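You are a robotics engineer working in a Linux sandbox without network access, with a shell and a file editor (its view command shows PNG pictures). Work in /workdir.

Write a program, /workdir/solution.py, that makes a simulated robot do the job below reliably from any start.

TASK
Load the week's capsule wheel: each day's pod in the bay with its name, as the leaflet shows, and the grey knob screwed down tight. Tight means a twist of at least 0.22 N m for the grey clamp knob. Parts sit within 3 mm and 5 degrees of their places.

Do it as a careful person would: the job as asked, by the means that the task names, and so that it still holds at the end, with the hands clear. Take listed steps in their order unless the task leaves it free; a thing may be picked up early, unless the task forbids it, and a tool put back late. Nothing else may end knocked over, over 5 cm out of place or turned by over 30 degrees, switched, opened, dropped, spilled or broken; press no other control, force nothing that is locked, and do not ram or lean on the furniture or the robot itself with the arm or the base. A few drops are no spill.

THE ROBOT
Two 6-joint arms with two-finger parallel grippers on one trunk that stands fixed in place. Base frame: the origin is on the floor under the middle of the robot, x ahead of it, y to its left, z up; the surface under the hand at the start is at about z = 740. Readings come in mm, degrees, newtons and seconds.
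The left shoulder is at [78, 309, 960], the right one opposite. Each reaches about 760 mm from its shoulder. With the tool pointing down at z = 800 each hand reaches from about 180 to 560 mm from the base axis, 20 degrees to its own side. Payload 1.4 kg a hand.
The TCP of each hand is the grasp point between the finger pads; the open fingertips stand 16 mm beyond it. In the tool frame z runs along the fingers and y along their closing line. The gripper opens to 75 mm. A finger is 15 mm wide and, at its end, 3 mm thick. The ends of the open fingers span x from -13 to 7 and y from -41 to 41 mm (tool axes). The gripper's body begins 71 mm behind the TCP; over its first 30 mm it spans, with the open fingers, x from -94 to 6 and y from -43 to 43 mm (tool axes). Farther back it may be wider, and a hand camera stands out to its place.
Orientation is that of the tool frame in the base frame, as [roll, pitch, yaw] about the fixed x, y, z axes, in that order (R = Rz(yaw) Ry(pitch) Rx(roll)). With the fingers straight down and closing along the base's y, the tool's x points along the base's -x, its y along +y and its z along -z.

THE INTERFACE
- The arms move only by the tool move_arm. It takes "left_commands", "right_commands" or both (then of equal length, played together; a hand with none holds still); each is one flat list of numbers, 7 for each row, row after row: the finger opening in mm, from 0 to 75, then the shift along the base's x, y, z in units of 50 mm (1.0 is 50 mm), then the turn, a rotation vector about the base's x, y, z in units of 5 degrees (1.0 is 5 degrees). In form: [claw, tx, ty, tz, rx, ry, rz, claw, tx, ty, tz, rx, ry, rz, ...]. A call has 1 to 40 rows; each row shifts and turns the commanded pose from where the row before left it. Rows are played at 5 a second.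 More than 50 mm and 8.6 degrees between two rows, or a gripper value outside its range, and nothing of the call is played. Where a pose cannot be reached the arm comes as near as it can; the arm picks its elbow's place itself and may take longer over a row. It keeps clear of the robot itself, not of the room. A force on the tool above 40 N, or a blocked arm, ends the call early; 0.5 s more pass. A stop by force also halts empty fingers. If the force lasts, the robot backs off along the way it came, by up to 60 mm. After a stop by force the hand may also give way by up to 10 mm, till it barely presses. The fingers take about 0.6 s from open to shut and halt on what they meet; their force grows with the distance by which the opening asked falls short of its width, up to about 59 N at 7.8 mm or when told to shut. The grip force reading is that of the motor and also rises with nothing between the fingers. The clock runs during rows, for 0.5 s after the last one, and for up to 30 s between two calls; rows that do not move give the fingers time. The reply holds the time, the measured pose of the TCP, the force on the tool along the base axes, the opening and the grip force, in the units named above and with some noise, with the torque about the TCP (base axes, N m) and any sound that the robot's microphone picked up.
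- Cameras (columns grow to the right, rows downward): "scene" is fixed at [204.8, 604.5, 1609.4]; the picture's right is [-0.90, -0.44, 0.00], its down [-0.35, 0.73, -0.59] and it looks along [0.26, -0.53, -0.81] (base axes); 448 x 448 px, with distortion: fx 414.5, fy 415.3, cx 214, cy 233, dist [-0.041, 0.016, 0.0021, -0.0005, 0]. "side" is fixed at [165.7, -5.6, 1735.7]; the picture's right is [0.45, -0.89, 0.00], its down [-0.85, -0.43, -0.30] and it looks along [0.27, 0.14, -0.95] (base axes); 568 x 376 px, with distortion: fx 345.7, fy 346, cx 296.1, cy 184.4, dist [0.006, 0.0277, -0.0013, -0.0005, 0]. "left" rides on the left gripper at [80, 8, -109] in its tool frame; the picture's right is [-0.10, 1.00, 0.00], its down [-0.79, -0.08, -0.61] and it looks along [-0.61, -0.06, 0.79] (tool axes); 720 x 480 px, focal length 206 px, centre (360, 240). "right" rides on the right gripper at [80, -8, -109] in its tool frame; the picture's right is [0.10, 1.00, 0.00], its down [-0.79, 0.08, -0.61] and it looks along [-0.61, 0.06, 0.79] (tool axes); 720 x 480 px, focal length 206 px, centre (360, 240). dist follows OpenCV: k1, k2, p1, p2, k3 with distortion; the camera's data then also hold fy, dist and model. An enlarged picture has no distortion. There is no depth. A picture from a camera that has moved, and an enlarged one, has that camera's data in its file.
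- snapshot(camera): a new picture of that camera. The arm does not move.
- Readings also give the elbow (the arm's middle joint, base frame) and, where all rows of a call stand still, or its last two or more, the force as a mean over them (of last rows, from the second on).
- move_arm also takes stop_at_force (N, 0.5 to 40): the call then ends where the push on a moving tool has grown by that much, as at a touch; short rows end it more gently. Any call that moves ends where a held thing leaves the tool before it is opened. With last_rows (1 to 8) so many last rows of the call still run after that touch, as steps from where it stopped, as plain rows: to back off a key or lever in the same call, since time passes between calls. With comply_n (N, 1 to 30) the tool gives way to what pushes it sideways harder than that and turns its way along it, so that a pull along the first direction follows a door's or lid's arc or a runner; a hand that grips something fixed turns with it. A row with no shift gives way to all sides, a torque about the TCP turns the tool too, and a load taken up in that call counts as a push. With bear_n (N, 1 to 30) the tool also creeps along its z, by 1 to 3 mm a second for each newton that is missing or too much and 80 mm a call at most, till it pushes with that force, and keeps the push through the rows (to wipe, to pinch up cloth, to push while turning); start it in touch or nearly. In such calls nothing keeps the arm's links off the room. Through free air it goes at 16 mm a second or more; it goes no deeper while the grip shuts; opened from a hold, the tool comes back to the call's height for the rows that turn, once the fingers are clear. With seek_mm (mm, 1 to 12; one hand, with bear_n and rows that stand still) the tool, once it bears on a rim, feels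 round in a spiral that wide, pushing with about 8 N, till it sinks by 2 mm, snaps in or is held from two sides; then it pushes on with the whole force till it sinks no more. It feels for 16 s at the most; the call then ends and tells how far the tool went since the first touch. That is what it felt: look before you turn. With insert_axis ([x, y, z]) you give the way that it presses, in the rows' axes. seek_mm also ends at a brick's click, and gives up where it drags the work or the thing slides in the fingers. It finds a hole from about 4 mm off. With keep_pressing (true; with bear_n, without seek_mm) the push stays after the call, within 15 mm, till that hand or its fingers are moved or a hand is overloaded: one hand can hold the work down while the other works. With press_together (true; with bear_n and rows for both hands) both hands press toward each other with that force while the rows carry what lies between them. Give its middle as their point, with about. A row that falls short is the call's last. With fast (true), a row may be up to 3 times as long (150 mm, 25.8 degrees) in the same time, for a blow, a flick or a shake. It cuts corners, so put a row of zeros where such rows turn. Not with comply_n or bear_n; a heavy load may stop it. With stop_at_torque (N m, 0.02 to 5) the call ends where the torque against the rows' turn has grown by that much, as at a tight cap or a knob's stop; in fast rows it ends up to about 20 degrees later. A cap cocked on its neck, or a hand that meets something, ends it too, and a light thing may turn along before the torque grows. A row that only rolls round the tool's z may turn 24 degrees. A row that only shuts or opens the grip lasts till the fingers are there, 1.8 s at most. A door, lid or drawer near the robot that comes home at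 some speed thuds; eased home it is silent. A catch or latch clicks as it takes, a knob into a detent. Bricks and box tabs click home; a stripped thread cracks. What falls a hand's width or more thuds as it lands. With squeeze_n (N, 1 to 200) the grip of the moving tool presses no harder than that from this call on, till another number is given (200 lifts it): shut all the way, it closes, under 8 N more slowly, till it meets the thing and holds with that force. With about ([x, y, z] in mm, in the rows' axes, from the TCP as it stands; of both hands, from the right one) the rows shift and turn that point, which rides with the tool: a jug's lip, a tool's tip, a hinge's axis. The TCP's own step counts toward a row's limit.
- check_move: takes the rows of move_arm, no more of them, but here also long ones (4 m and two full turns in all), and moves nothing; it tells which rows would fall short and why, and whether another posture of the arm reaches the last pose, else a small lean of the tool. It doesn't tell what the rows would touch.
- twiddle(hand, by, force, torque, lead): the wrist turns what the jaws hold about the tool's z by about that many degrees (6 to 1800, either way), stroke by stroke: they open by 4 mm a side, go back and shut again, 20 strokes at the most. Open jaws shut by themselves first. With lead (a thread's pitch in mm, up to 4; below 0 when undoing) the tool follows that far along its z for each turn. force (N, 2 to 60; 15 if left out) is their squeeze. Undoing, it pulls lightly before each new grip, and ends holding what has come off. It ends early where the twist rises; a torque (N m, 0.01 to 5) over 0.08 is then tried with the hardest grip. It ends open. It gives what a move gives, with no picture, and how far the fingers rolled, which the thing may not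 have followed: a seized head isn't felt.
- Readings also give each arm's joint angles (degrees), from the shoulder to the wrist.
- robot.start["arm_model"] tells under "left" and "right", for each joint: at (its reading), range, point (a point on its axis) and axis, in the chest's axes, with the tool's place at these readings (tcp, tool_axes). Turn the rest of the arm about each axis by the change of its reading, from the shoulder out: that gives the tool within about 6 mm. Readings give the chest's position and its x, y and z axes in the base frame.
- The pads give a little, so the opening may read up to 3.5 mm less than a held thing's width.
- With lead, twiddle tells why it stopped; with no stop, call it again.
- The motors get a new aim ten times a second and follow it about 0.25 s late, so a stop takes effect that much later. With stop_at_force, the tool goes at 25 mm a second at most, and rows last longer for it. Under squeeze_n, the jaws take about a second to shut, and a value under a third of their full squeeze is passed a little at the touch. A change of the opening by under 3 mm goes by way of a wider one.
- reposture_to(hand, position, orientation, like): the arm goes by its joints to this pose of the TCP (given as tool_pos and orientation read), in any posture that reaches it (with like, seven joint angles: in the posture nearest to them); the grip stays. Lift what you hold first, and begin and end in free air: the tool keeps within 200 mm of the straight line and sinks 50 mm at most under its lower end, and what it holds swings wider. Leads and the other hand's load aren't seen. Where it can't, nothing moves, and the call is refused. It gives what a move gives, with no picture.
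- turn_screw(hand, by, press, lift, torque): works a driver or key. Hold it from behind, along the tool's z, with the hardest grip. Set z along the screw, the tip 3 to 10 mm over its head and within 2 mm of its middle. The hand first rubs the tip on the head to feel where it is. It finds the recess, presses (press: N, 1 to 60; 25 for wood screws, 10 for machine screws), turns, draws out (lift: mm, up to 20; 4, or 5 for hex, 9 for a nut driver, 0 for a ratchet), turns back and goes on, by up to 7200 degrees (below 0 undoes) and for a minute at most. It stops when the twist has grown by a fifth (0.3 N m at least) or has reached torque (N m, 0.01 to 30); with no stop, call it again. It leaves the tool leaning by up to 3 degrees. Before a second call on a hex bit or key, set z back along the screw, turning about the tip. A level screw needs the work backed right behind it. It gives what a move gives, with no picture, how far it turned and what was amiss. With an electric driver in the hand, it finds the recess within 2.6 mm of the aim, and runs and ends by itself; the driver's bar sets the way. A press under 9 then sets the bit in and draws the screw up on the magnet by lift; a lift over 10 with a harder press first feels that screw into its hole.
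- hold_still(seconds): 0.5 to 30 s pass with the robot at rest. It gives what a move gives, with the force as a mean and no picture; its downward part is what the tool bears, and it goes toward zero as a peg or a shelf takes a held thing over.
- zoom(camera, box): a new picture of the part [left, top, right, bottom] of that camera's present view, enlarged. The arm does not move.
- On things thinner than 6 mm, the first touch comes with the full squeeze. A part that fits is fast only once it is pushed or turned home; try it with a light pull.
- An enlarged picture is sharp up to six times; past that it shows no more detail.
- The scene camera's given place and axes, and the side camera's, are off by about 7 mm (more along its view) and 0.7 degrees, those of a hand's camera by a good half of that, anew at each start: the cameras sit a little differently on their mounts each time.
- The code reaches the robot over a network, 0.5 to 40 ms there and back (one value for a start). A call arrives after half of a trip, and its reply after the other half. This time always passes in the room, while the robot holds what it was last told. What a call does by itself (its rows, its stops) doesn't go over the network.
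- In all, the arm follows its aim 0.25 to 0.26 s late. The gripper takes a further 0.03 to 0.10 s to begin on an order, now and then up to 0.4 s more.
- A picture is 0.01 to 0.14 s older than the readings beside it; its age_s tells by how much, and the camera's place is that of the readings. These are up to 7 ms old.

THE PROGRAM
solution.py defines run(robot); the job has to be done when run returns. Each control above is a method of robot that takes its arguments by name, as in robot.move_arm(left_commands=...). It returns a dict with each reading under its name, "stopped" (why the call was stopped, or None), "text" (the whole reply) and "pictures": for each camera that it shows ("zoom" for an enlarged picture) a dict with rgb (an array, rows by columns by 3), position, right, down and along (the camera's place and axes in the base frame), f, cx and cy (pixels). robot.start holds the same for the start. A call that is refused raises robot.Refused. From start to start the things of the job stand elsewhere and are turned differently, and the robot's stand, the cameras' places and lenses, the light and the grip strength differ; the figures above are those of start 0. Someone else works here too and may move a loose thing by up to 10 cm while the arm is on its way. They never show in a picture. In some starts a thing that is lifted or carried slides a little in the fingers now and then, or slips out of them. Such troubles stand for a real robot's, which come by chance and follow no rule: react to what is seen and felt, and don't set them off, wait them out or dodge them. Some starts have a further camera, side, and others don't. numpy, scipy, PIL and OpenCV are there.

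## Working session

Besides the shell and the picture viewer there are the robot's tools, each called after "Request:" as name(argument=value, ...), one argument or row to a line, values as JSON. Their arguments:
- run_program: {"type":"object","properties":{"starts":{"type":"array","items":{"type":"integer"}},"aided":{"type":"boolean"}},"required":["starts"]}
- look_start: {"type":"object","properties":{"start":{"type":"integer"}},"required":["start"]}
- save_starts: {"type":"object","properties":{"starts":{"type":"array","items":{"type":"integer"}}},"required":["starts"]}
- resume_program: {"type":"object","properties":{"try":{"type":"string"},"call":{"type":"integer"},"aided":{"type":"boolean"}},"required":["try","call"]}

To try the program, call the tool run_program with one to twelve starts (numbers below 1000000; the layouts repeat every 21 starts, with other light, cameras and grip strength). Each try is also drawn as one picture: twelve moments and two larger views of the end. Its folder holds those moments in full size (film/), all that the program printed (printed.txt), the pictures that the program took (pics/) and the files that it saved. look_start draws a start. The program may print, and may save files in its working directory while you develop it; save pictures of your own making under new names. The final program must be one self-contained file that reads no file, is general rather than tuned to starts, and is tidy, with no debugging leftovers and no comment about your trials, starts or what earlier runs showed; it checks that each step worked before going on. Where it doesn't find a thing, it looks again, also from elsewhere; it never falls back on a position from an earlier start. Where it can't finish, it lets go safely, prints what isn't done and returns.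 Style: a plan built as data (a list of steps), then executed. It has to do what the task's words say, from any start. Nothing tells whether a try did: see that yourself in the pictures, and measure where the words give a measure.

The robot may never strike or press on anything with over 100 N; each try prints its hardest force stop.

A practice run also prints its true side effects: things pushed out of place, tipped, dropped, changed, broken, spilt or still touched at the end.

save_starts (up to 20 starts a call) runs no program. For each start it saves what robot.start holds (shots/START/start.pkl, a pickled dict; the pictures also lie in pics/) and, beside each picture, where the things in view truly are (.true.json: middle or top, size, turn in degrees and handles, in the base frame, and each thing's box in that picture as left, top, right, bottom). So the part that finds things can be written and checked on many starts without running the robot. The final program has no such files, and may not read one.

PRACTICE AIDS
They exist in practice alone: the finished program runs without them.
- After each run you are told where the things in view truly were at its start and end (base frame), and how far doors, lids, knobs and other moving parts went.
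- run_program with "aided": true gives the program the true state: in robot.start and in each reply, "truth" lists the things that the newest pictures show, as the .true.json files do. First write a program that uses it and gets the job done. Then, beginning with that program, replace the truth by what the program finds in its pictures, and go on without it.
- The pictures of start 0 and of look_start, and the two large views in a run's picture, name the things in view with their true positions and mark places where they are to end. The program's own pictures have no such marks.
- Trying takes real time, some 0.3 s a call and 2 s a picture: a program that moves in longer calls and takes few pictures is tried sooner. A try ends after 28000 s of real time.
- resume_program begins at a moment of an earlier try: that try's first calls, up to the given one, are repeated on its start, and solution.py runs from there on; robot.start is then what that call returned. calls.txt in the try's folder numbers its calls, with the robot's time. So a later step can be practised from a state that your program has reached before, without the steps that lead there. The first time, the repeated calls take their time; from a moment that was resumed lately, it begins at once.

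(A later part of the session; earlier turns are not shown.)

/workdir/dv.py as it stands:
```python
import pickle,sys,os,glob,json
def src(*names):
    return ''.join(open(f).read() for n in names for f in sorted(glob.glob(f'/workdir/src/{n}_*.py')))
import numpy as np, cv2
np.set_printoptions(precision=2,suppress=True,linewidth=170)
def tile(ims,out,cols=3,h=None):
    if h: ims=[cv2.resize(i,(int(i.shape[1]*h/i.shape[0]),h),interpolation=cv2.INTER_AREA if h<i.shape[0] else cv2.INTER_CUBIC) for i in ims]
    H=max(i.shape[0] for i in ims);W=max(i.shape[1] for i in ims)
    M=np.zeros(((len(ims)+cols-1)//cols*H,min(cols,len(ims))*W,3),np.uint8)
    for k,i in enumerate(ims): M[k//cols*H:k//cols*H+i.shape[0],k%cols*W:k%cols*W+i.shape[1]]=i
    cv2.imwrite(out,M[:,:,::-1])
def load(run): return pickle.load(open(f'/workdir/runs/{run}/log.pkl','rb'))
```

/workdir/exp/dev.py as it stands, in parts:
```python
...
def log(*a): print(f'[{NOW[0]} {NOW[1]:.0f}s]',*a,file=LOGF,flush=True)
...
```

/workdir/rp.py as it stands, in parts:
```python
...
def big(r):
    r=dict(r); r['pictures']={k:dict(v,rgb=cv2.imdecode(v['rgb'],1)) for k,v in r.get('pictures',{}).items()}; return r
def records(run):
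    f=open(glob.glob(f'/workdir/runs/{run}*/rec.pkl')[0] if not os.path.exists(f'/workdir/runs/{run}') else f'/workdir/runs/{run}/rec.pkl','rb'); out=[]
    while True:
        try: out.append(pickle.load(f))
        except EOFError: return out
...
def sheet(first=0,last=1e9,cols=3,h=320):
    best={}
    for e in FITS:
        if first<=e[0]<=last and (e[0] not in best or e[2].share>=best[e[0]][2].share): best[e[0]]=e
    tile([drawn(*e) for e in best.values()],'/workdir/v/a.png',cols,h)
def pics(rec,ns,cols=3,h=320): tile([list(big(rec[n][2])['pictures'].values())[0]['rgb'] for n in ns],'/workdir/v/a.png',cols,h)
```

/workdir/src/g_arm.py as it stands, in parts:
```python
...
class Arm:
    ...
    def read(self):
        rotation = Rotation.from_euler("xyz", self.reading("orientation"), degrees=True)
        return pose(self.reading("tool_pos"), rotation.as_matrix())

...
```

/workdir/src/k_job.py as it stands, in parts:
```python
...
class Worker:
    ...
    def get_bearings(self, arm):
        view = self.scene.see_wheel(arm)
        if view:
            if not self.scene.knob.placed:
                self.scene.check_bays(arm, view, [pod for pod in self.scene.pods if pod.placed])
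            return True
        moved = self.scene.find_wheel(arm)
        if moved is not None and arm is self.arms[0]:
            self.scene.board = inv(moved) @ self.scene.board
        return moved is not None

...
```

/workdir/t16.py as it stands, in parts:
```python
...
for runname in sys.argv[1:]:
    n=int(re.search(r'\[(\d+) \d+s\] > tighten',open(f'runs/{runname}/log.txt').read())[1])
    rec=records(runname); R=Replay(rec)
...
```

Request:
run_program(
  starts=[28,32,33,36,37,39,40,41,84,87,92,93],
)

```text
start 28: the program ran to its end; ended at 959 s after 697 calls; force stops 0; side effects: none; picture: runs/032_start28/film.png
truly, at the start (base frame, mm): red monday pod middle [439.0, -59.0, 766.0], turned -99.0 degrees; orange tuesday pod middle [588.0, 473.0, 766.0], turned 28.0 degrees; yellow wednesday pod middle [574.0, -154.0, 766.0], turned 87.0 degrees; green thursday pod middle [506.0, 517.0, 754.0], turned 87.0 degrees; blue friday pod middle [360.0, 74.0, 754.0], turned -95.0 degrees; purple saturday pod middle [426.0, 508.0, 754.0], turned 96.0 degrees; pink sunday pod middle [416.0, -193.0, 758.0], turned -117.0 degrees; grey clamp knob middle [530.0, 361.0, 763.0], turned -13.0 degrees; pod wheel middle [500.0, 160.0, 780.0], turned -90.0 degrees
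truly, at the end (base frame, mm): red monday pod middle [445.0, 164.0, 780.0], turned -90.0 degrees; orange tuesday pod middle [464.0, 205.0, 780.0], turned -141.0 degrees; yellow wednesday pod middle [508.0, 215.0, 780.0], turned 168.0 degrees; green thursday pod middle [542.0, 187.0, 780.0], turned 116.0 degrees; blue friday pod middle [542.0, 142.0, 780.0], turned 65.0 degrees; purple saturday pod middle [508.0, 114.0, 780.0], turned 13.0 degrees; pink sunday pod middle [464.0, 124.0, 780.0], turned -38.0 degrees; grey clamp knob middle [496.0, 165.0, 805.0], turned 138.0 degrees; divider middle [515.0, -450.0, 774.0], turned 0.0 degrees; cloth tray middle [275.0, -675.0, 762.0], turned -90.0 degrees; slotted block middle [515.0, -450.0, 750.0], turned 0.0 degrees; red tea towel middle [581.0, -629.0, 757.0], its own corners [[527.0, -618.0, 741.0], [480.0, -667.0, 745.0], [721.0, -605.0, 741.0], [694.0, -499.0, 741.0]], 28% lying open
Setback in 'put the Monday pod in its bay': the Monday pod is not where it was
The wheel is loaded and the knob is tight.

start 32: the program ran to its end; ended at 875 s after 651 calls; force stops 0; side effects: none; picture: runs/032_start32/film.png
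truly, at the start (base frame, mm): red monday pod middle [345.0, -172.0, 754.0], turned 43.0 degrees; orange tuesday pod middle [511.0, 222.0, 766.0], turned -91.0 degrees; yellow wednesday pod middle [546.0, -175.0, 766.0], turned 55.0 degrees; green thursday pod middle [619.0, 364.0, 766.0], turned -9.0 degrees; blue friday pod middle [357.0, -89.0, 754.0], turned -84.0 degrees; purple saturday pod middle [438.0, 273.0, 766.0], turned 95.0 degrees; pink sunday pod middle [509.0, -85.0, 766.0], turned -2.0 degrees; grey clamp knob middle [645.0, 233.0, 763.0], turned 142.0 degrees; pod wheel middle [500.0, 60.0, 780.0], turned -90.0 degrees; green t-shirt middle [321.0, 800.0, 770.0], its own corners (two of the hem, then the upper outer ends) [[220.0, 816.0, 746.0], [364.0, 882.0, 753.0], [362.0, 855.0, 745.0], [241.0, 758.0, 745.0]], the middle of its top edge [355.0, 781.0, 754.0], 22% lying open
truly, at the end (base frame, mm): red monday pod middle [448.0, 60.0, 780.0], turned -90.0 degrees; orange tuesday pod middle [468.0, 100.0, 780.0], turned -141.0 degrees; yellow wednesday pod middle [511.0, 110.0, 780.0], turned 167.0 degrees; green thursday pod middle [546.0, 82.0, 780.0], turned 116.0 degrees; blue friday pod middle [546.0, 37.0, 780.0], turned 65.0 degrees; purple saturday pod middle [511.0, 9.0, 780.0], turned 13.0 degrees; pink sunday pod middle [468.0, 20.0, 780.0], turned -38.0 degrees; grey clamp knob middle [500.0, 60.0, 805.0], turned 114.0 degrees; divider middle [515.0, -550.0, 774.0], turned 0.0 degrees; slotted block middle [515.0, -550.0, 750.0], turned 0.0 degrees; cloth tray middle [275.0, -775.0, 762.0], turned -90.0 degrees; green t-shirt middle [321.0, 800.0, 770.0], its own corners (two of the hem, then the upper outer ends) [[220.0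, 816.0, 746.0], [364.0, 882.0, 753.0], [362.0, 855.0, 745.0], [241.0, 758.0, 745.0]], the middle of its top edge [355.0, 781.0, 754.0], 22% lying open
The wheel is loaded and the knob is tight.

start 33: the program ran to its end; ended at 938 s after 709 calls; force stops 0; side effects: none; picture: runs/032_start33/film.png
truly, at the start (base frame, mm): red monday pod middle [351.0, -114.0, 754.0], turned 46.0 degrees; orange tuesday pod middle [363.0, 362.0, 754.0], turned -63.0 degrees; yellow wednesday pod middle [433.0, -253.0, 766.0], turned 104.0 degrees; green thursday pod middle [452.0, 395.0, 760.0], turned 31.0 degrees; blue friday pod middle [645.0, -153.0, 766.0], turned -47.0 degrees; purple saturday pod middle [544.0, 410.0, 754.0], turned 155.0 degrees; pink sunday pod middle [350.0, -199.0, 754.0], turned 14.0 degrees; grey clamp knob middle [642.0, 265.0, 763.0], turned 124.0 degrees; pod wheel middle [500.0, 60.0, 780.0], turned -90.0 degrees; divider middle [515.0, -550.0, 774.0], turned 0.0 degrees; slotted block middle [515.0, -550.0, 750.0], turned 0.0 degrees; green t-shirt middle [321.0, 800.0, 770.0], its own corners (two of the hem, then the upper outer ends) [[220.0, 816.0, 746.0], [364.0, 882.0, 753.0], [362.0, 855.0, 745.0], [241.0, 758.0, 745.0]], the middle of its top edge [355.0, 781.0, 754.0], 22% lying open; dark work board middle [550.0, 60.0, 749.0], turned -90.0 degrees
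truly, at the end (base frame, mm): red monday pod middle [449.0, 57.0, 780.0], turned -89.0 degrees; orange tuesday pod middle [468.0, 98.0, 780.0], turned -140.0 degrees; yellow wednesday pod middle [511.0, 108.0, 780.0], turned 168.0 degrees; green thursday pod middle [547.0, 80.0, 780.0], turned 117.0 degrees; blue friday pod middle [547.0, 36.0, 780.0], turned 65.0 degrees; purple saturday pod middle [512.0, 7.0, 780.0], turned 14.0 degrees; pink sunday pod middle [469.0, 17.0, 780.0], turned -38.0 degrees; grey clamp knob middle [500.0, 58.0, 805.0], turned 97.0 degrees; divider middle [515.0, -550.0, 774.0], turned 0.0 degrees; slotted block middle [515.0, -550.0, 750.0], turned 0.0 degrees; cloth tray middle [275.0, -775.0, 762.0], turned -90.0 degrees; green t-shirt middle [321.0, 800.0, 770.0], its own corners (two of the hem, then the upper outer ends) [[220.0, 816.0, 746.0], [364.0, 882.0, 753.0], [362.0, 855.0, 745.0], [241.0, 758.0, 745.0]], the middle of its top edge [355.0, 781.0, 754.0], 22% lying open
Setback in 'put the Wednesday pod in its bay': the Wednesday pod is not where it was
The wheel is loaded and the knob is tight.

start 36: the program ran to its end; ended at 1049 s after 772 calls; force stops 0; side effects: none; picture: runs/032_start36/film.png
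truly, at the start (base frame, mm): red monday pod middle [399.0, -60.0, 766.0], turned 26.0 degrees; orange tuesday pod middle [363.0, 410.0, 759.0], turned 138.0 degrees; yellow wednesday pod middle [489.0, -246.0, 754.0], turned 92.0 degrees; green thursday pod middle [357.0, 264.0, 754.0], turned -11.0 degrees; blue friday pod middle [661.0, 23.0, 766.0], turned 137.0 degrees; purple saturday pod middle [663.0, 245.0, 766.0], turned 169.0 degrees; pink sunday pod middle [567.0, -150.0, 766.0], turned 130.0 degrees; grey clamp knob middle [532.0, 323.0, 763.0], turned 123.0 degrees; pod wheel middle [500.0, 110.0, 780.0], turned -90.0 degrees; dark work board middle [550.0, 110.0, 749.0], turned -90.0 degrees
truly, at the end (base frame, mm): red monday pod middle [446.0, 116.0, 780.0], turned -90.0 degrees; orange tuesday pod middle [465.0, 156.0, 780.0], turned -141.0 degrees; yellow wednesday pod middle [508.0, 167.0, 780.0], turned 168.0 degrees; green thursday pod middle [544.0, 140.0, 780.0], turned 116.0 degrees; blue friday pod middle [544.0, 94.0, 780.0], turned 65.0 degrees; purple saturday pod middle [509.0, 65.0, 780.0], turned 13.0 degrees; pink sunday pod middle [465.0, 76.0, 780.0], turned -38.0 degrees; grey clamp knob middle [497.0, 116.0, 805.0], turned 18.0 degrees; divider middle [515.0, -500.0, 774.0], turned 0.0 degrees; slotted block middle [515.0, -500.0, 750.0], turned 0.0 degrees; cloth tray middle [275.0, -725.0, 762.0], turned -90.0 degrees
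Setback in 'put the Sunday pod in its bay': stopped in row 5 (right hand): the held thing left the tool; the commanded pose is now the measured one
The wheel is loaded and the knob is tight.

start 37: the program ran to its end; ended at 855 s after 626 calls; force stops 0; side effects: none; picture: runs/032_start37/film.png
truly, at the start (base frame, mm): red monday pod middle [365.0, -75.0, 754.0], turned -28.0 degrees; orange tuesday pod middle [510.0, 464.0, 754.0], turned -50.0 degrees; yellow wednesday pod middle [639.0, -116.0, 766.0], turned 54.0 degrees; green thursday pod middle [357.0, 402.0, 754.0], turned 118.0 degrees; blue friday pod middle [359.0, -161.0, 754.0], turned -74.0 degrees; purple saturday pod middle [348.0, 181.0, 754.0], turned 141.0 degrees; pink sunday pod middle [506.0, -240.0, 758.0], turned -127.0 degrees; grey clamp knob middle [644.0, 274.0, 763.0], turned 21.0 degrees; divider middle [515.0, -500.0, 774.0], turned 0.0 degrees; slotted block middle [515.0, -500.0, 750.0], turned 0.0 degrees; pod wheel middle [500.0, 110.0, 780.0], turned -90.0 degrees
truly, at the end (base frame, mm): red monday pod middle [447.0, 107.0, 780.0], turned -88.0 degrees; orange tuesday pod middle [465.0, 148.0, 780.0], turned -139.0 degrees; yellow wednesday pod middle [509.0, 159.0, 780.0], turned 170.0 degrees; green thursday pod middle [544.0, 133.0, 780.0], turned 118.0 degrees; blue friday pod middle [546.0, 88.0, 780.0], turned 67.0 degrees; purple saturday pod middle [512.0, 59.0, 780.0], turned 15.0 degrees; pink sunday pod middle [468.0, 66.0, 780.0], turned -36.0 degrees; grey clamp knob middle [499.0, 108.0, 805.0], turned -4.0 degrees; divider middle [515.0, -500.0, 774.0], turned 0.0 degrees; slotted block middle [515.0, -500.0, 750.0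], turned 0.0 degrees; cloth tray middle [275.0, -725.0, 762.0], turned -90.0 degrees
The wheel is loaded and the knob is tight.

start 39: the program ran to its end; ended at 885 s after 669 calls; force stops 0; side effects: none; picture: runs/032_start39/film.png
truly, at the start (base frame, mm): red monday pod middle [486.0, -277.0, 754.0], turned 7.0 degrees; orange tuesday pod middle [477.0, 232.0, 766.0], turned -170.0 degrees; yellow wednesday pod middle [643.0, -157.0, 766.0], turned 169.0 degrees; green thursday pod middle [380.0, 227.0, 763.0], turned -123.0 degrees; blue friday pod middle [371.0, -141.0, 760.0], turned 123.0 degrees; purple saturday pod middle [563.0, 279.0, 766.0], turned 42.0 degrees; pink sunday pod middle [362.0, 13.0, 754.0], turned -99.0 degrees; grey clamp knob middle [657.0, 164.0, 763.0], turned -84.0 degrees; divider middle [515.0, -550.0, 774.0], turned 0.0 degrees; pod wheel middle [500.0, 60.0, 780.0], turned -90.0 degrees; slotted block middle [515.0, -550.0, 750.0], turned 0.0 degrees; green t-shirt middle [321.0, 800.0, 770.0], its own corners (two of the hem, then the upper outer ends) [[220.0, 816.0, 746.0], [364.0, 882.0, 753.0], [362.0, 855.0, 745.0], [241.0, 758.0, 745.0]], the middle of its top edge [355.0, 781.0, 754.0], 22% lying open
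truly, at the end (base frame, mm): red monday pod middle [449.0, 57.0, 780.0], turned -90.0 degrees; orange tuesday pod middle [468.0, 97.0, 780.0], turned -141.0 degrees; yellow wednesday pod middle [512.0, 108.0, 780.0], turned 168.0 degrees; green thursday pod middle [547.0, 79.0, 780.0], turned 116.0 degrees; blue friday pod middle [547.0, 35.0, 780.0], turned 65.0 degrees; purple saturday pod middle [512.0, 6.0, 780.0], turned 13.0 degrees; pink sunday pod middle [468.0, 16.0, 780.0], turned -38.0 degrees; grey clamp knob middle [500.0, 57.0, 805.0], turned -116.0 degrees; divider middle [515.0, -550.0, 774.0], turned 0.0 degrees; slotted block middle [515.0, -550.0, 750.0], turned 0.0 degrees; cloth tray middle [275.0, -775.0, 762.0], turned -90.0 degrees; green t-shirt middle [321.0, 800.0, 770.0], its own corners (two of the hem, then the upper outer ends) [[220.0, 816.0, 746.0], [364.0, 882.0, 753.0], [362.0, 855.0, 745.0], [241.0, 758.0, 745.0]], the middle of its top edge [355.0, 781.0, 754.0], 22% lying open
The wheel is loaded and the knob is tight.

start 40: the program ran to its end; ended at 1048 s after 747 calls; force stops 0; side effects: none; picture: runs/032_start40/film.png
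truly, at the start (base frame, mm): red monday pod middle [605.0, -235.0, 754.0], turned -173.0 degrees; orange tuesday pod middle [482.0, 362.0, 766.0], turned 168.0 degrees; yellow wednesday pod middle [424.0, -51.0, 766.0], turned -18.0 degrees; green thursday pod middle [392.0, 282.0, 766.0], turned -170.0 degrees; blue friday pod middle [435.0, -129.0, 766.0], turned -173.0 degrees; purple saturday pod middle [354.0, 383.0, 760.0], turned -90.0 degrees; pink sunday pod middle [662.0, 0.0, 766.0], turned 36.0 degrees; grey clamp knob middle [668.0, 237.0, 763.0], turned -85.0 degrees; pod wheel middle [500.0, 110.0, 780.0], turned -90.0 degrees; dark work board middle [550.0, 110.0, 749.0], turned -90.0 degrees; divider middle [515.0, -500.0, 774.0], turned 0.0 degrees; slotted block middle [515.0, -500.0, 750.0], turned 0.0 degrees
truly, at the end (base frame, mm): red monday pod middle [447.0, 112.0, 780.0], turned -90.0 degrees; orange tuesday pod middle [467.0, 152.0, 780.0], turned -142.0 degrees; yellow wednesday pod middle [510.0, 162.0, 780.0], turned 167.0 degrees; green thursday pod middle [546.0, 134.0, 780.0], turned 116.0 degrees; blue friday pod middle [545.0, 88.0, 780.0], turned 64.0 degrees; purple saturday pod middle [510.0, 61.0, 780.0], turned 13.0 degrees; pink sunday pod middle [466.0, 71.0, 780.0], turned -39.0 degrees; grey clamp knob middle [499.0, 111.0, 805.0], turned -106.0 degrees; divider middle [515.0, -500.0, 774.0], turned 0.0 degrees; slotted block middle [515.0, -500.0, 750.0], turned 0.0 degrees; cloth tray middle [275.0, -725.0, 762.0], turned -90.0 degrees
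Setback in 'set the knob on the stud': the clamp knob is not where it was
The wheel is loaded and the knob is tight.

start 41: the program ran to its end; ended at 936 s after 676 calls; force stops 0; side effects: none; picture: runs/032_start41/film.png
truly, at the start (base frame, mm): red monday pod middle [431.0, -231.0, 754.0], turned 172.0 degrees; orange tuesday pod middle [357.0, 273.0, 758.0], turned 56.0 degrees; yellow wednesday pod middle [519.0, -203.0, 766.0], turned 53.0 degrees; green thursday pod middle [361.0, 411.0, 754.0], turned -35.0 degrees; blue friday pod middle [519.0, -97.0, 766.0], turned 87.0 degrees; purple saturday pod middle [618.0, 383.0, 766.0], turned 120.0 degrees; pink sunday pod middle [368.0, -79.0, 760.0], turned 119.0 degrees; grey clamp knob middle [662.0, 73.0, 763.0], turned 12.0 degrees; pod wheel middle [500.0, 110.0, 780.0], turned -90.0 degrees; dark work board middle [550.0, 110.0, 749.0], turned -90.0 degrees
truly, at the end (base frame, mm): red monday pod middle [449.0, 112.0, 780.0], turned -90.0 degrees; orange tuesday pod middle [468.0, 152.0, 780.0], turned -141.0 degrees; yellow wednesday pod middle [512.0, 162.0, 780.0], turned 167.0 degrees; green thursday pod middle [548.0, 134.0, 780.0], turned 116.0 degrees; blue friday pod middle [547.0, 89.0, 780.0], turned 64.0 degrees; purple saturday pod middle [512.0, 61.0, 780.0], turned 13.0 degrees; pink sunday pod middle [468.0, 71.0, 780.0], turned -38.0 degrees; grey clamp knob middle [501.0, 111.0, 805.0], turned -20.0 degrees; divider middle [515.0, -500.0, 774.0], turned 0.0 degrees; slotted block middle [515.0, -500.0, 750.0], turned 0.0 degrees; cloth tray middle [275.0, -725.0, 762.0], turned -90.0 degrees; red tea towel middle [581.0, -679.0, 757.0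], its own corners [[527.0, -668.0, 741.0], [480.0, -717.0, 745.0], [721.0, -655.0, 741.0], [694.0, -549.0, 741.0]], 28% lying open
The wheel is loaded and the knob is tight.

start 84: the program ran to its end; ended at 916 s after 664 calls; force stops 0; side effects: none; picture: runs/032_start84/film.png
truly, at the start (base frame, mm): red monday pod middle [415.0, -161.0, 754.0], turned -62.0 degrees; orange tuesday pod middle [590.0, 406.0, 766.0], turned 178.0 degrees; yellow wednesday pod middle [518.0, -131.0, 766.0], turned 98.0 degrees; green thursday pod middle [505.0, 464.0, 754.0], turned -176.0 degrees; blue friday pod middle [685.0, -127.0, 766.0], turned -76.0 degrees; purple saturday pod middle [409.0, 274.0, 754.0], turned -16.0 degrees; pink sunday pod middle [412.0, -30.0, 758.0], turned -3.0 degrees; grey clamp knob middle [583.0, 328.0, 763.0], turned 0.0 degrees; pod wheel middle [550.0, 110.0, 780.0], turned -90.0 degrees; dark work board middle [600.0, 110.0, 749.0], turned -90.0 degrees
truly, at the end (base frame, mm): red monday pod middle [501.0, 112.0, 780.0], turned -91.0 degrees; orange tuesday pod middle [522.0, 152.0, 780.0], turned -143.0 degrees; yellow wednesday pod middle [566.0, 161.0, 780.0], turned 166.0 degrees; green thursday pod middle [600.0, 132.0, 780.0], turned 115.0 degrees; blue friday pod middle [600.0, 87.0, 780.0], turned 63.0 degrees; purple saturday pod middle [564.0, 60.0, 780.0], turned 12.0 degrees; pink sunday pod middle [520.0, 71.0, 780.0], turned -40.0 degrees; grey clamp knob middle [553.0, 111.0, 805.0], turned -21.0 degrees; divider middle [565.0, -500.0, 774.0], turned 0.0 degrees; cloth tray middle [325.0, -725.0, 762.0], turned -90.0 degrees; slotted block middle [565.0, -500.0, 750.0], turned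 0.0 degrees
The wheel is loaded and the knob is tight.

start 87: the program ran to its end; ended at 977 s after 742 calls; force stops 0; side effects: none; picture: runs/032_start87/film.png
truly, at the start (base frame, mm): red monday pod middle [482.0, 210.0, 766.0], turned -158.0 degrees; orange tuesday pod middle [645.0, 387.0, 763.0], turned -117.0 degrees; yellow wednesday pod middle [410.0, -167.0, 754.0], turned -91.0 degrees; green thursday pod middle [396.0, 294.0, 754.0], turned 110.0 degrees; blue friday pod middle [481.0, -134.0, 766.0], turned -43.0 degrees; purple saturday pod middle [509.0, 358.0, 766.0], turned -106.0 degrees; pink sunday pod middle [706.0, -133.0, 766.0], turned -79.0 degrees; grey clamp knob middle [607.0, 284.0, 763.0], turned -176.0 degrees; pod wheel middle [550.0, 60.0, 780.0], turned -90.0 degrees; green t-shirt middle [371.0, 800.0, 770.0], its own corners (two of the hem, then the upper outer ends) [[270.0, 816.0, 746.0], [414.0, 882.0, 753.0], [412.0, 855.0, 745.0], [291.0, 758.0, 745.0]], the middle of its top edge [405.0, 781.0, 754.0], 22% lying open; dark work board middle [600.0, 60.0, 749.0], turned -90.0 degrees
truly, at the end (base frame, mm): red monday pod middle [499.0, 59.0, 780.0], turned -90.0 degrees; orange tuesday pod middle [518.0, 100.0, 780.0], turned -142.0 degrees; yellow wednesday pod middle [562.0, 109.0, 780.0], turned 167.0 degrees; green thursday pod middle [597.0, 81.0, 780.0], turned 116.0 degrees; blue friday pod middle [597.0, 36.0, 780.0], turned 64.0 degrees; purple saturday pod middle [561.0, 9.0, 780.0], turned 13.0 degrees; pink sunday pod middle [517.0, 19.0, 780.0], turned -39.0 degrees; grey clamp knob middle [550.0, 59.0, 805.0], turned 149.0 degrees; divider middle [565.0, -550.0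, 774.0], turned 0.0 degrees; slotted block middle [565.0, -550.0, 750.0], turned 0.0 degrees; cloth tray middle [325.0, -775.0, 762.0], turned -90.0 degrees; green t-shirt middle [371.0, 800.0, 770.0], its own corners (two of the hem, then the upper outer ends) [[270.0, 816.0, 746.0], [414.0, 882.0, 753.0], [412.0, 855.0, 745.0], [291.0, 758.0, 745.0]], the middle of its top edge [405.0, 781.0, 754.0], 22% lying open
The wheel is loaded and the knob is tight.

start 92: the program ran to its end; ended at 990 s after 754 calls; force stops 0; side effects: none; picture: runs/032_start92/film.png
truly, at the start (base frame, mm): red monday pod middle [471.0, -97.0, 766.0], turned -149.0 degrees; orange tuesday pod middle [408.0, 386.0, 758.0], turned 57.0 degrees; yellow wednesday pod middle [721.0, 109.0, 766.0], turned -81.0 degrees; green thursday pod middle [460.0, 255.0, 766.0], turned -154.0 degrees; blue friday pod middle [699.0, -118.0, 766.0], turned -173.0 degrees; purple saturday pod middle [397.0, 141.0, 754.0], turned 158.0 degrees; pink sunday pod middle [471.0, -193.0, 766.0], turned 26.0 degrees; grey clamp knob middle [553.0, 417.0, 763.0], turned -109.0 degrees; divider middle [565.0, -500.0, 774.0], turned 0.0 degrees; pod wheel middle [550.0, 110.0, 780.0], turned -90.0 degrees; slotted block middle [565.0, -500.0, 750.0], turned 0.0 degrees
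truly, at the end (base frame, mm): red monday pod middle [497.0, 109.0, 780.0], turned -90.0 degrees; orange tuesday pod middle [517.0, 150.0, 780.0], turned -142.0 degrees; yellow wednesday pod middle [561.0, 160.0, 780.0], turned 167.0 degrees; green thursday pod middle [596.0, 131.0, 780.0], turned 116.0 degrees; blue friday pod middle [596.0, 87.0, 780.0], turned 64.0 degrees; purple saturday pod middle [560.0, 58.0, 780.0], turned 13.0 degrees; pink sunday pod middle [517.0, 69.0, 780.0], turned -39.0 degrees; grey clamp knob middle [549.0, 109.0, 805.0], turned 101.0 degrees; divider middle [565.0, -500.0, 774.0], turned 0.0 degrees; cloth tray middle [325.0, -725.0, 762.0], turned -90.0 degrees; slotted block middle [565.0, -500.0, 750.0], turned 0.0 degrees
Setback in 'put the Monday pod in its bay': the Monday pod is not where it was
The wheel is loaded and the knob is tight.

start 93: the program ran to its end; ended at 813 s after 602 calls; force stops 0; side effects: none; picture: runs/032_start93/film.png
truly, at the start (base frame, mm): red monday pod middle [409.0, 38.0, 754.0], turned -114.0 degrees; orange tuesday pod middle [440.0, 550.0, 754.0], turned -168.0 degrees; yellow wednesday pod middle [615.0, -140.0, 754.0], turned 24.0 degrees; green thursday pod middle [714.0, 198.0, 766.0], turned -9.0 degrees; blue friday pod middle [538.0, 50.0, 766.0], turned 21.0 degrees; purple saturday pod middle [404.0, 374.0, 754.0], turned -14.0 degrees; pink sunday pod middle [498.0, -81.0, 766.0], turned 175.0 degrees; grey clamp knob middle [590.0, 492.0, 763.0], turned -128.0 degrees; pod wheel middle [550.0, 210.0, 780.0], turned -90.0 degrees
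truly, at the end (base frame, mm): red monday pod middle [495.0, 210.0, 780.0], turned -90.0 degrees; orange tuesday pod middle [515.0, 250.0, 780.0], turned -142.0 degrees; yellow wednesday pod middle [560.0, 260.0, 780.0], turned 167.0 degrees; green thursday pod middle [593.0, 232.0, 780.0], turned 116.0 degrees; blue friday pod middle [593.0, 187.0, 780.0], turned 64.0 degrees; purple saturday pod middle [558.0, 159.0, 780.0], turned 12.0 degrees; pink sunday pod middle [514.0, 170.0, 780.0], turned -39.0 degrees; grey clamp knob middle [547.0, 210.0, 805.0], turned -159.0 degrees; cloth tray middle [325.0, -625.0, 762.0], turned -90.0 degrees; divider middle [565.0, -400.0, 774.0], turned 0.0 degrees; slotted block middle [565.0, -400.0, 750.0], turned 0.0 degrees; pod wheel middle [547.0, 210.0, 780.0], turned -90.0 degrees
The wheel is loaded and the knob is tight.
```

```bash
cd /workdir; rm -rf src_032; cp -r src src_032; cat > t27.py <<'E'
from rp import *
ims=[]
for d in sorted(glob.glob(f'/workdir/runs/{sys.argv[1]}_start*')):
    rec=records(os.path.basename(d)); log_=open(d+'/log.txt').read().split('\n')
    i=max(i for i,l in enumerate(log_) if '> inspect open' in l)
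    n=int(next(l for l in log_[i:] if 'check_bays' in l)[1:].split()[0])
    im=big(rec[n][2])['pictures']['zoom']['rgb'].copy(); cv2.putText(im,d.split('start')[1],(8,40),0,1.4,(255,0,255),3); ims.append(im)
tile(ims,'/workdir/v/a.png',4,270)
E
python t27.py 032; for d in runs/032_start*; do echo -n "$d "; grep -E "stroke .*M \[" $d/log.txt | tail -7 | sed -E 's/.*M \[ *-?[0-9]+\. +-?[0-9]+\. +(-?[0-9]+)\.\].*/\1/' | tr '\n' ' '; grep -cE "STOPPED" $d/log.txt; done; grep -E "SOUND|STOPPED|UNSEAT" runs/032_start*/log.txt | cut -c1-170
```

```text
runs/032_start28 12 20 28 24 48 59 69 0
runs/032_start32 15 22 28 44 47 57 74 0
runs/032_start33 17 28 31 49 31 57 68 0
runs/032_start36 14 11 22 39 43 58 70 1
runs/032_start37 11 17 24 28 35 53 54 0
runs/032_start39 -2 34 30 9 51 59 75 0
runs/032_start40 -8 12 20 29 40 58 55 0
runs/032_start41 19 23 32 42 51 61 88 0
runs/032_start84 30 -6 8 33 47 101 80 0
runs/032_start87 27 42 33 39 52 68 75 0
runs/032_start92 22 24 27 51 38 57 73 0
runs/032_start93 21 28 10 35 52 53 70 0
runs/032_start36/log.txt:[416 495s] STOPPED stopped in row 5 (right hand): the held thing left the tool; the commanded pose is now the measured one
```

View /workdir/v/a.png

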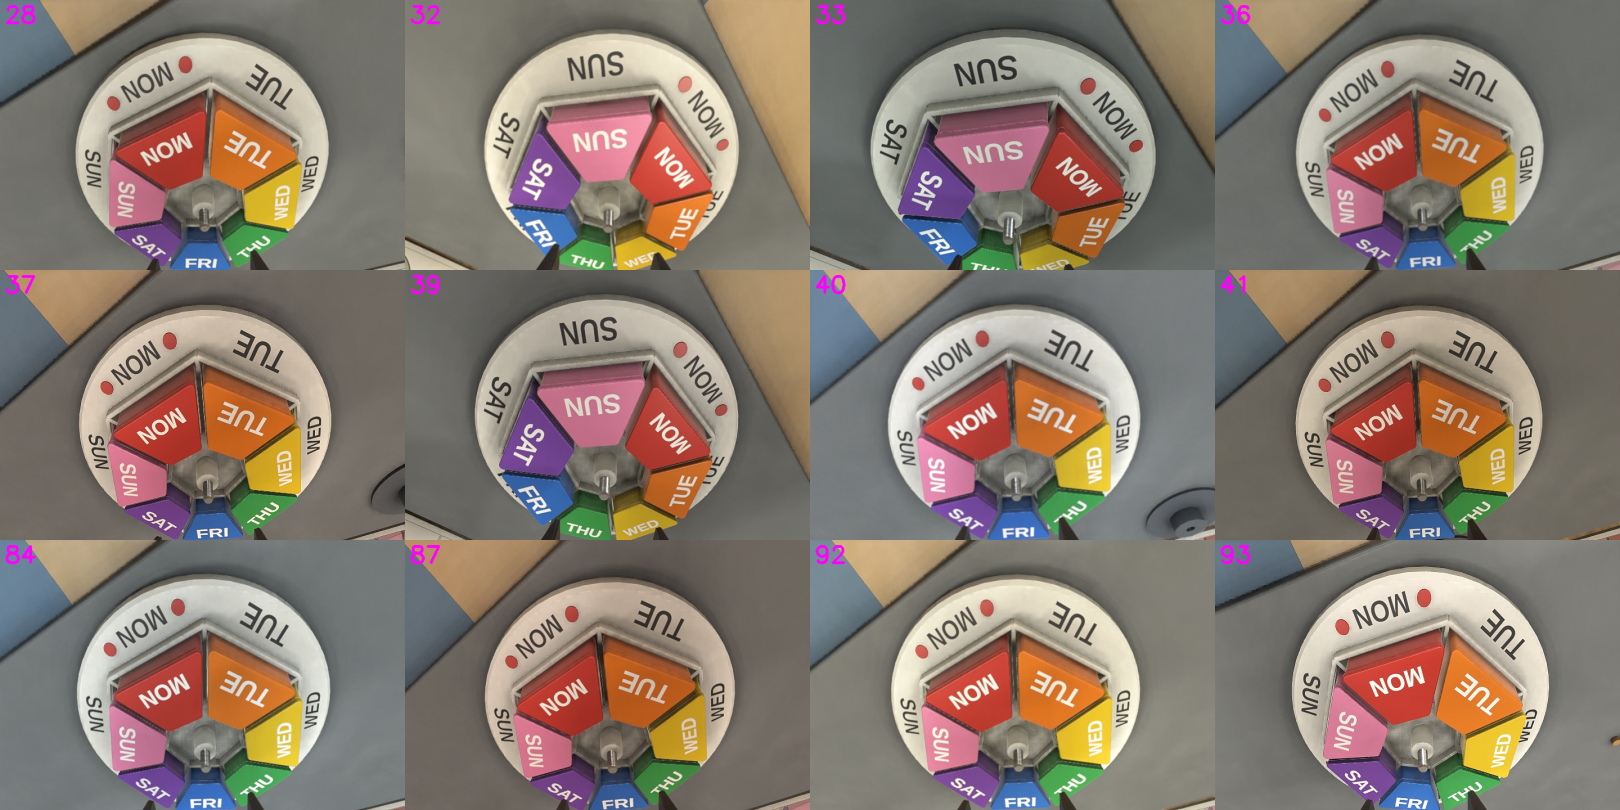

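```bash
cd /workdir; cat src/c_solid.py src/e_track.py
```

```text
# ---------------------------------------------------------------- convex solids

class Solid:
    """A convex body, given by its corners and the planes of its faces."""

    def __init__(self, corners, planes=None):
        self.corners = np.asarray(corners, float)
        if planes is None:
            planes = np.unique(ConvexHull(self.corners).equations.round(5), axis=0)
        self.planes = planes

    def moved(self, T):
        return Solid(apply(T, self.corners), self.planes @ inv(T))

    def distance(self, points):
        """How far points lie outside the body (a lower bound); below zero inside it."""
        return (points @ self.planes[:, :3].T + self.planes[:, 3]).max(-1)

    def hides(self, eye, points, margin=0.0):
        """Whether the body, grown by the margin, lies between the eye and each point."""
        height = self.planes[:, :3] @ eye + self.planes[:, 3] - margin
        rate = (points - eye) @ self.planes[:, :3].T
        crossing = -height / np.where(np.abs(rate) < 1e-9, 1e-9, rate)
        enter = np.where(rate < 0, crossing, 0).max(-1)
        return enter < np.minimum(np.where(rate >= 0, crossing, 1).min(-1), 1)


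def ring(radius, z, count, phase=0.0):
    angle = np.radians(phase + 360 * np.arange(count) / count)
    return np.c_[radius * np.cos(angle), radius * np.sin(angle), np.full(count, float(z))]


def cylinder(radius, low, high, count=16):
    return Solid(np.r_[ring(radius, low, count), ring(radius, high, count)])


def box(low, high):
    return Solid(list(itertools.product(*zip(low, high))))


def along(start, end, spacing, inset=0.0):
    """Evenly spaced points on a segment, kept the inset away from its ends."""
    length = norm(end - start)
    steps = np.linspace(inset, length - inset, max(2, int((length - 2 * inset) / spacing) + 1))
    return start + steps[:, None] * (end - start) / length


# ---------------------------------------------------------------- pictures and edge fitting

class View:
    """One picture as a pinhole view; its camera's stated pose is only roughly right."""

    def __init__(self, picture):
        rgb, self.focal = np.asarray(picture["rgb"], np.uint8), float(picture["f"])
        self.centre = np.array([picture["cx"], picture["cy"]]) - 0.5
        if picture.get("dist") is not None:
            lens = np.array([[self.focal, 0, self.centre[0]], [0, self.focal, self.centre[1]], [0, 0, 1]])
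            rgb = cv2.undistort(rgb, lens, np.asarray(picture["dist"], float))
        self.rgb = rgb.astype(np.float32)
        self.size = np.array(rgb.shape[1::-1])
        axes = np.column_stack([picture["right"], picture["down"], picture["along"]])
        self.stated = pose(picture["position"], Rotation.from_matrix(axes).as_matrix())

    def pixels(self, points):
        return points[..., :2] / np.maximum(points[..., 2:], 1e-3) * self.focal + self.centre

    def rays(self, pixels):
        flat = (np.asarray(pixels, float) - self.centre) / self.focal
        return unit(np.concatenate([flat, np.ones_like(flat[..., :1])], -1))

    def shows(self, points, border=3):
        pixels = self.pixels(points)
        return (points[..., 2] > 5) & ((pixels > border) & (pixels < self.size - 1 - border)).all(-1)

    def colours(self, pixels):
        spots = pixels.astype(np.float32).reshape(len(pixels), -1, 2)
        found = cv2.remap(self.rgb, spots, None, cv2.INTER_LINEAR, borderMode=cv2.BORDER_REPLICATE)
        return found.reshape(pixels.shape[:-1] + (3,))


def in_sight(view, points, blockers):
    """Which points the view shows past the blockers (solids with margins), all in the camera's frame."""
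    keep = view.shows(points)
    for solid, margin in blockers:
        keep &= ~solid.hides(np.zeros(3), points, margin)
    return keep


class Edges:
    """Sample points on a thing's edges, each with its direction, the side that faces away
    from the face it bounds, and the kind of contrast to expect there."""

    def __init__(self, points, tangents, outwards, kinds):
        self.points = points
        self.tangents = np.broadcast_to(tangents, points.shape)
        self.outwards = np.broadcast_to(outwards, points.shape)
        self.kinds = np.broadcast_to(kinds, len(points))

    def __getitem__(self, keep):
        return Edges(self.points[keep], self.tangents[keep], self.outwards[keep], self.kinds[keep])

    @staticmethod
    def join(parts):
        return Edges(*(np.concatenate([getattr(part, name) for part in parts])
                       for name in ("points", "tangents", "outwards", "kinds")))

    def seen(self, view, T, blockers):
        return self[in_sight(view, apply(T, self.points), blockers)]

    def project(self, view, T):
        """Pixels, outward normals in the picture, and pixels per mm."""
        points = apply(T, self.points)
        pixels = view.pixels(points)
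        tangents = unit(view.pixels(apply(T, self.points + 0.2 * self.tangents)) - pixels)
        normals = tangents[:, ::-1] * [1, -1]
        outwards = view.pixels(apply(T, self.points + 0.2 * self.outwards)) - pixels
        normals *= np.where((normals * outwards).sum(-1) < 0, -1, 1)[:, None]
        return pixels, normals, view.focal / points[:, 2]


DARKER, LIGHTER, CREASE, OUTLINE = range(4)


def edge_strength(view, edges, T, reach, blur):
    """Each sample's evidence of an edge, at steps of pixels along its normal."""
    pixels, normals, scale = edges.project(view, T)
    scale = np.median(scale)
    blur = max(1.0, blur * scale)
    pitch = max(0.5, blur / 2)
    count = int(np.ceil(max(reach * scale, 2.5) / pitch))
    steps = pitch * np.arange(-count - 5, count + 6)
    sideways = np.linspace(-1, 1, 5) * max(1.5, 0.8 * scale)
    spots = (pixels[:, None, None] + steps[:, None, None] * normals[:, None, None]
             + sideways[:, None] * (normals[:, ::-1] * [1, -1])[:, None, None])
    colours = view.colours(spots).mean(2)
    light = colours.mean(-1)
    slope = gaussian_filter1d(light, blur / pitch, axis=1, order=1) / (
        gaussian_filter1d(light, blur / pitch, axis=1) + 25)
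    chroma = colours / (light[..., None] + 15)
    vivid = norm(gaussian_filter1d(chroma, blur / pitch, axis=1, order=1))
    strength = np.choose(edges.kinds[:, None], [-slope, slope, np.abs(slope), vivid + 0.3 * np.abs(slope)])
    return pixels, normals, steps[4:-4], strength[:, 4:-4] * 2.5 * blur / pitch


def match_edges(view, edges, T, reach, blur):
    """Where the picture shows each sample's edge, with a weight from 0 to 1."""
    pixels, normals, steps, strength = edge_strength(view, edges, T, reach, blur)
    inner = strength[:, 1:-1]
    peaks = np.where((inner >= strength[:, :-2]) & (inner > strength[:, 2:]), inner, 0)
    weights = peaks / (peaks + 0.1) * (peaks > 0.025)
    best = (np.sqrt(np.maximum(peaks, 0)) * np.exp(-0.7 * (steps[1:-1] / steps[-1]) ** 2)).argmax(1)
    rows = np.arange(len(best))
    before, at, after = (strength[rows, best + i] for i in range(3))
    between = np.clip(0.5 * (before - after) / np.minimum(before - 2 * at + after, -1e-9), -1, 1)
    offsets = steps[best + 1] + between * (steps[1] - steps[0])
    return pixels + offsets[:, None] * normals, normals, weights[rows, best]


class Fit:
    """A thing's fitted pose in the camera's frame, the share of its edges that agree with it,
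    and the covariance of the pose's error (a step in the thing's own axes)."""

    def __init__(self, T, share=0.0, count=0, covariance=None):
        self.pose, self.share, self.count, self.covariance = T, share, count, covariance
        self.merit = share * count ** 0.25


def known_within(spread, axes=np.eye(3)):
    """The information in a pose that is right to within the spread, along and about these axes."""
    both = np.kron(np.eye(2), axes)
    return both @ np.diag(1 / np.square(spread)) @ both.T


def fit_edges(view, guess, edges_of, blockers, prior, reaches):
    """Refine a pose until the thing's edges lie on the picture's. The prior (in the thing's own
    axes) tells how good the guess is; each reach is how far one round searches."""
    T = guess
    for reach in reaches:
        edges = edges_of(inv(T)[:3, 3]).seen(view, T, blockers)
        edges = edges[(edges.kinds != CREASE) | (reach <= 2)]  # a crease is easily mistaken for a seam near it
        if len(edges.points) < 12:
            return Fit(guess)
        found, normals, weights = match_edges(view, edges, T, reach, reach / 8)
        for tolerance in (reach, reach / 2, reach / 3, reach / 4):
            points = apply(T, edges.points)
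            scale = view.focal / points[:, 2]
            misses = ((found - view.pixels(points)) * normals).sum(-1)
            pull = np.c_[normals, -(normals * points[:, :2]).sum(-1) / points[:, 2]] * scale[:, None]
            pull = pull @ T[:3, :3]
            jacobian = np.c_[pull, np.radians(np.cross(edges.points, pull))]
            trust = weights / (1 + (misses / np.maximum(tolerance * scale, 0.8)) ** 2) ** 2
            noise = np.maximum(1.5, 0.3 * reach * scale)
            information = jacobian.T @ (jacobian * (trust / noise ** 2)[:, None]) + prior
            drift = gap(np.eye(4), inv(guess) @ T)
            step = np.linalg.solve(information, jacobian.T @ (trust * misses / noise ** 2) - prior @ drift)
            T = T @ motion(step)
    agree = (weights > 0) & (np.abs(misses) < np.maximum(0.5 * scale, 1.2))
    return Fit(T, agree.mean(), agree.sum(), np.linalg.inv(information))


def best_shift(view, T, edges, shifts, blur):
    """The pose, among T moved by the shifts (own axes), whose edges best meet the picture's."""
    _, normals, scale = edges.project(view, T)
    sigma = max(1.0, blur * np.median(scale))
    slopes = np.gradient(np.log(cv2.GaussianBlur(view.rgb, (0, 0), sigma) + 25), axis=(1, 0))
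    pixels = view.pixels(apply(T, edges.points + shifts[:, None])).astype(np.float32)
    slope = 2.5 * sigma * sum(cv2.remap(slopes[i], pixels, None, cv2.INTER_LINEAR) * normals[:, i:i + 1] for i in (0, 1))
    light = slope.mean(-1)
    strength = np.choose(edges.kinds, [-light, light, np.abs(light), np.abs(slope).max(-1)])
    return T @ pose(shifts[(strength / (np.abs(strength) + 0.15)).sum(1).argmax()])


def grid(reach, spacing):
    steps = np.arange(-reach, reach + 1e-6, spacing)
    return np.array([(x, y, 0) for x in steps for y in steps])
```

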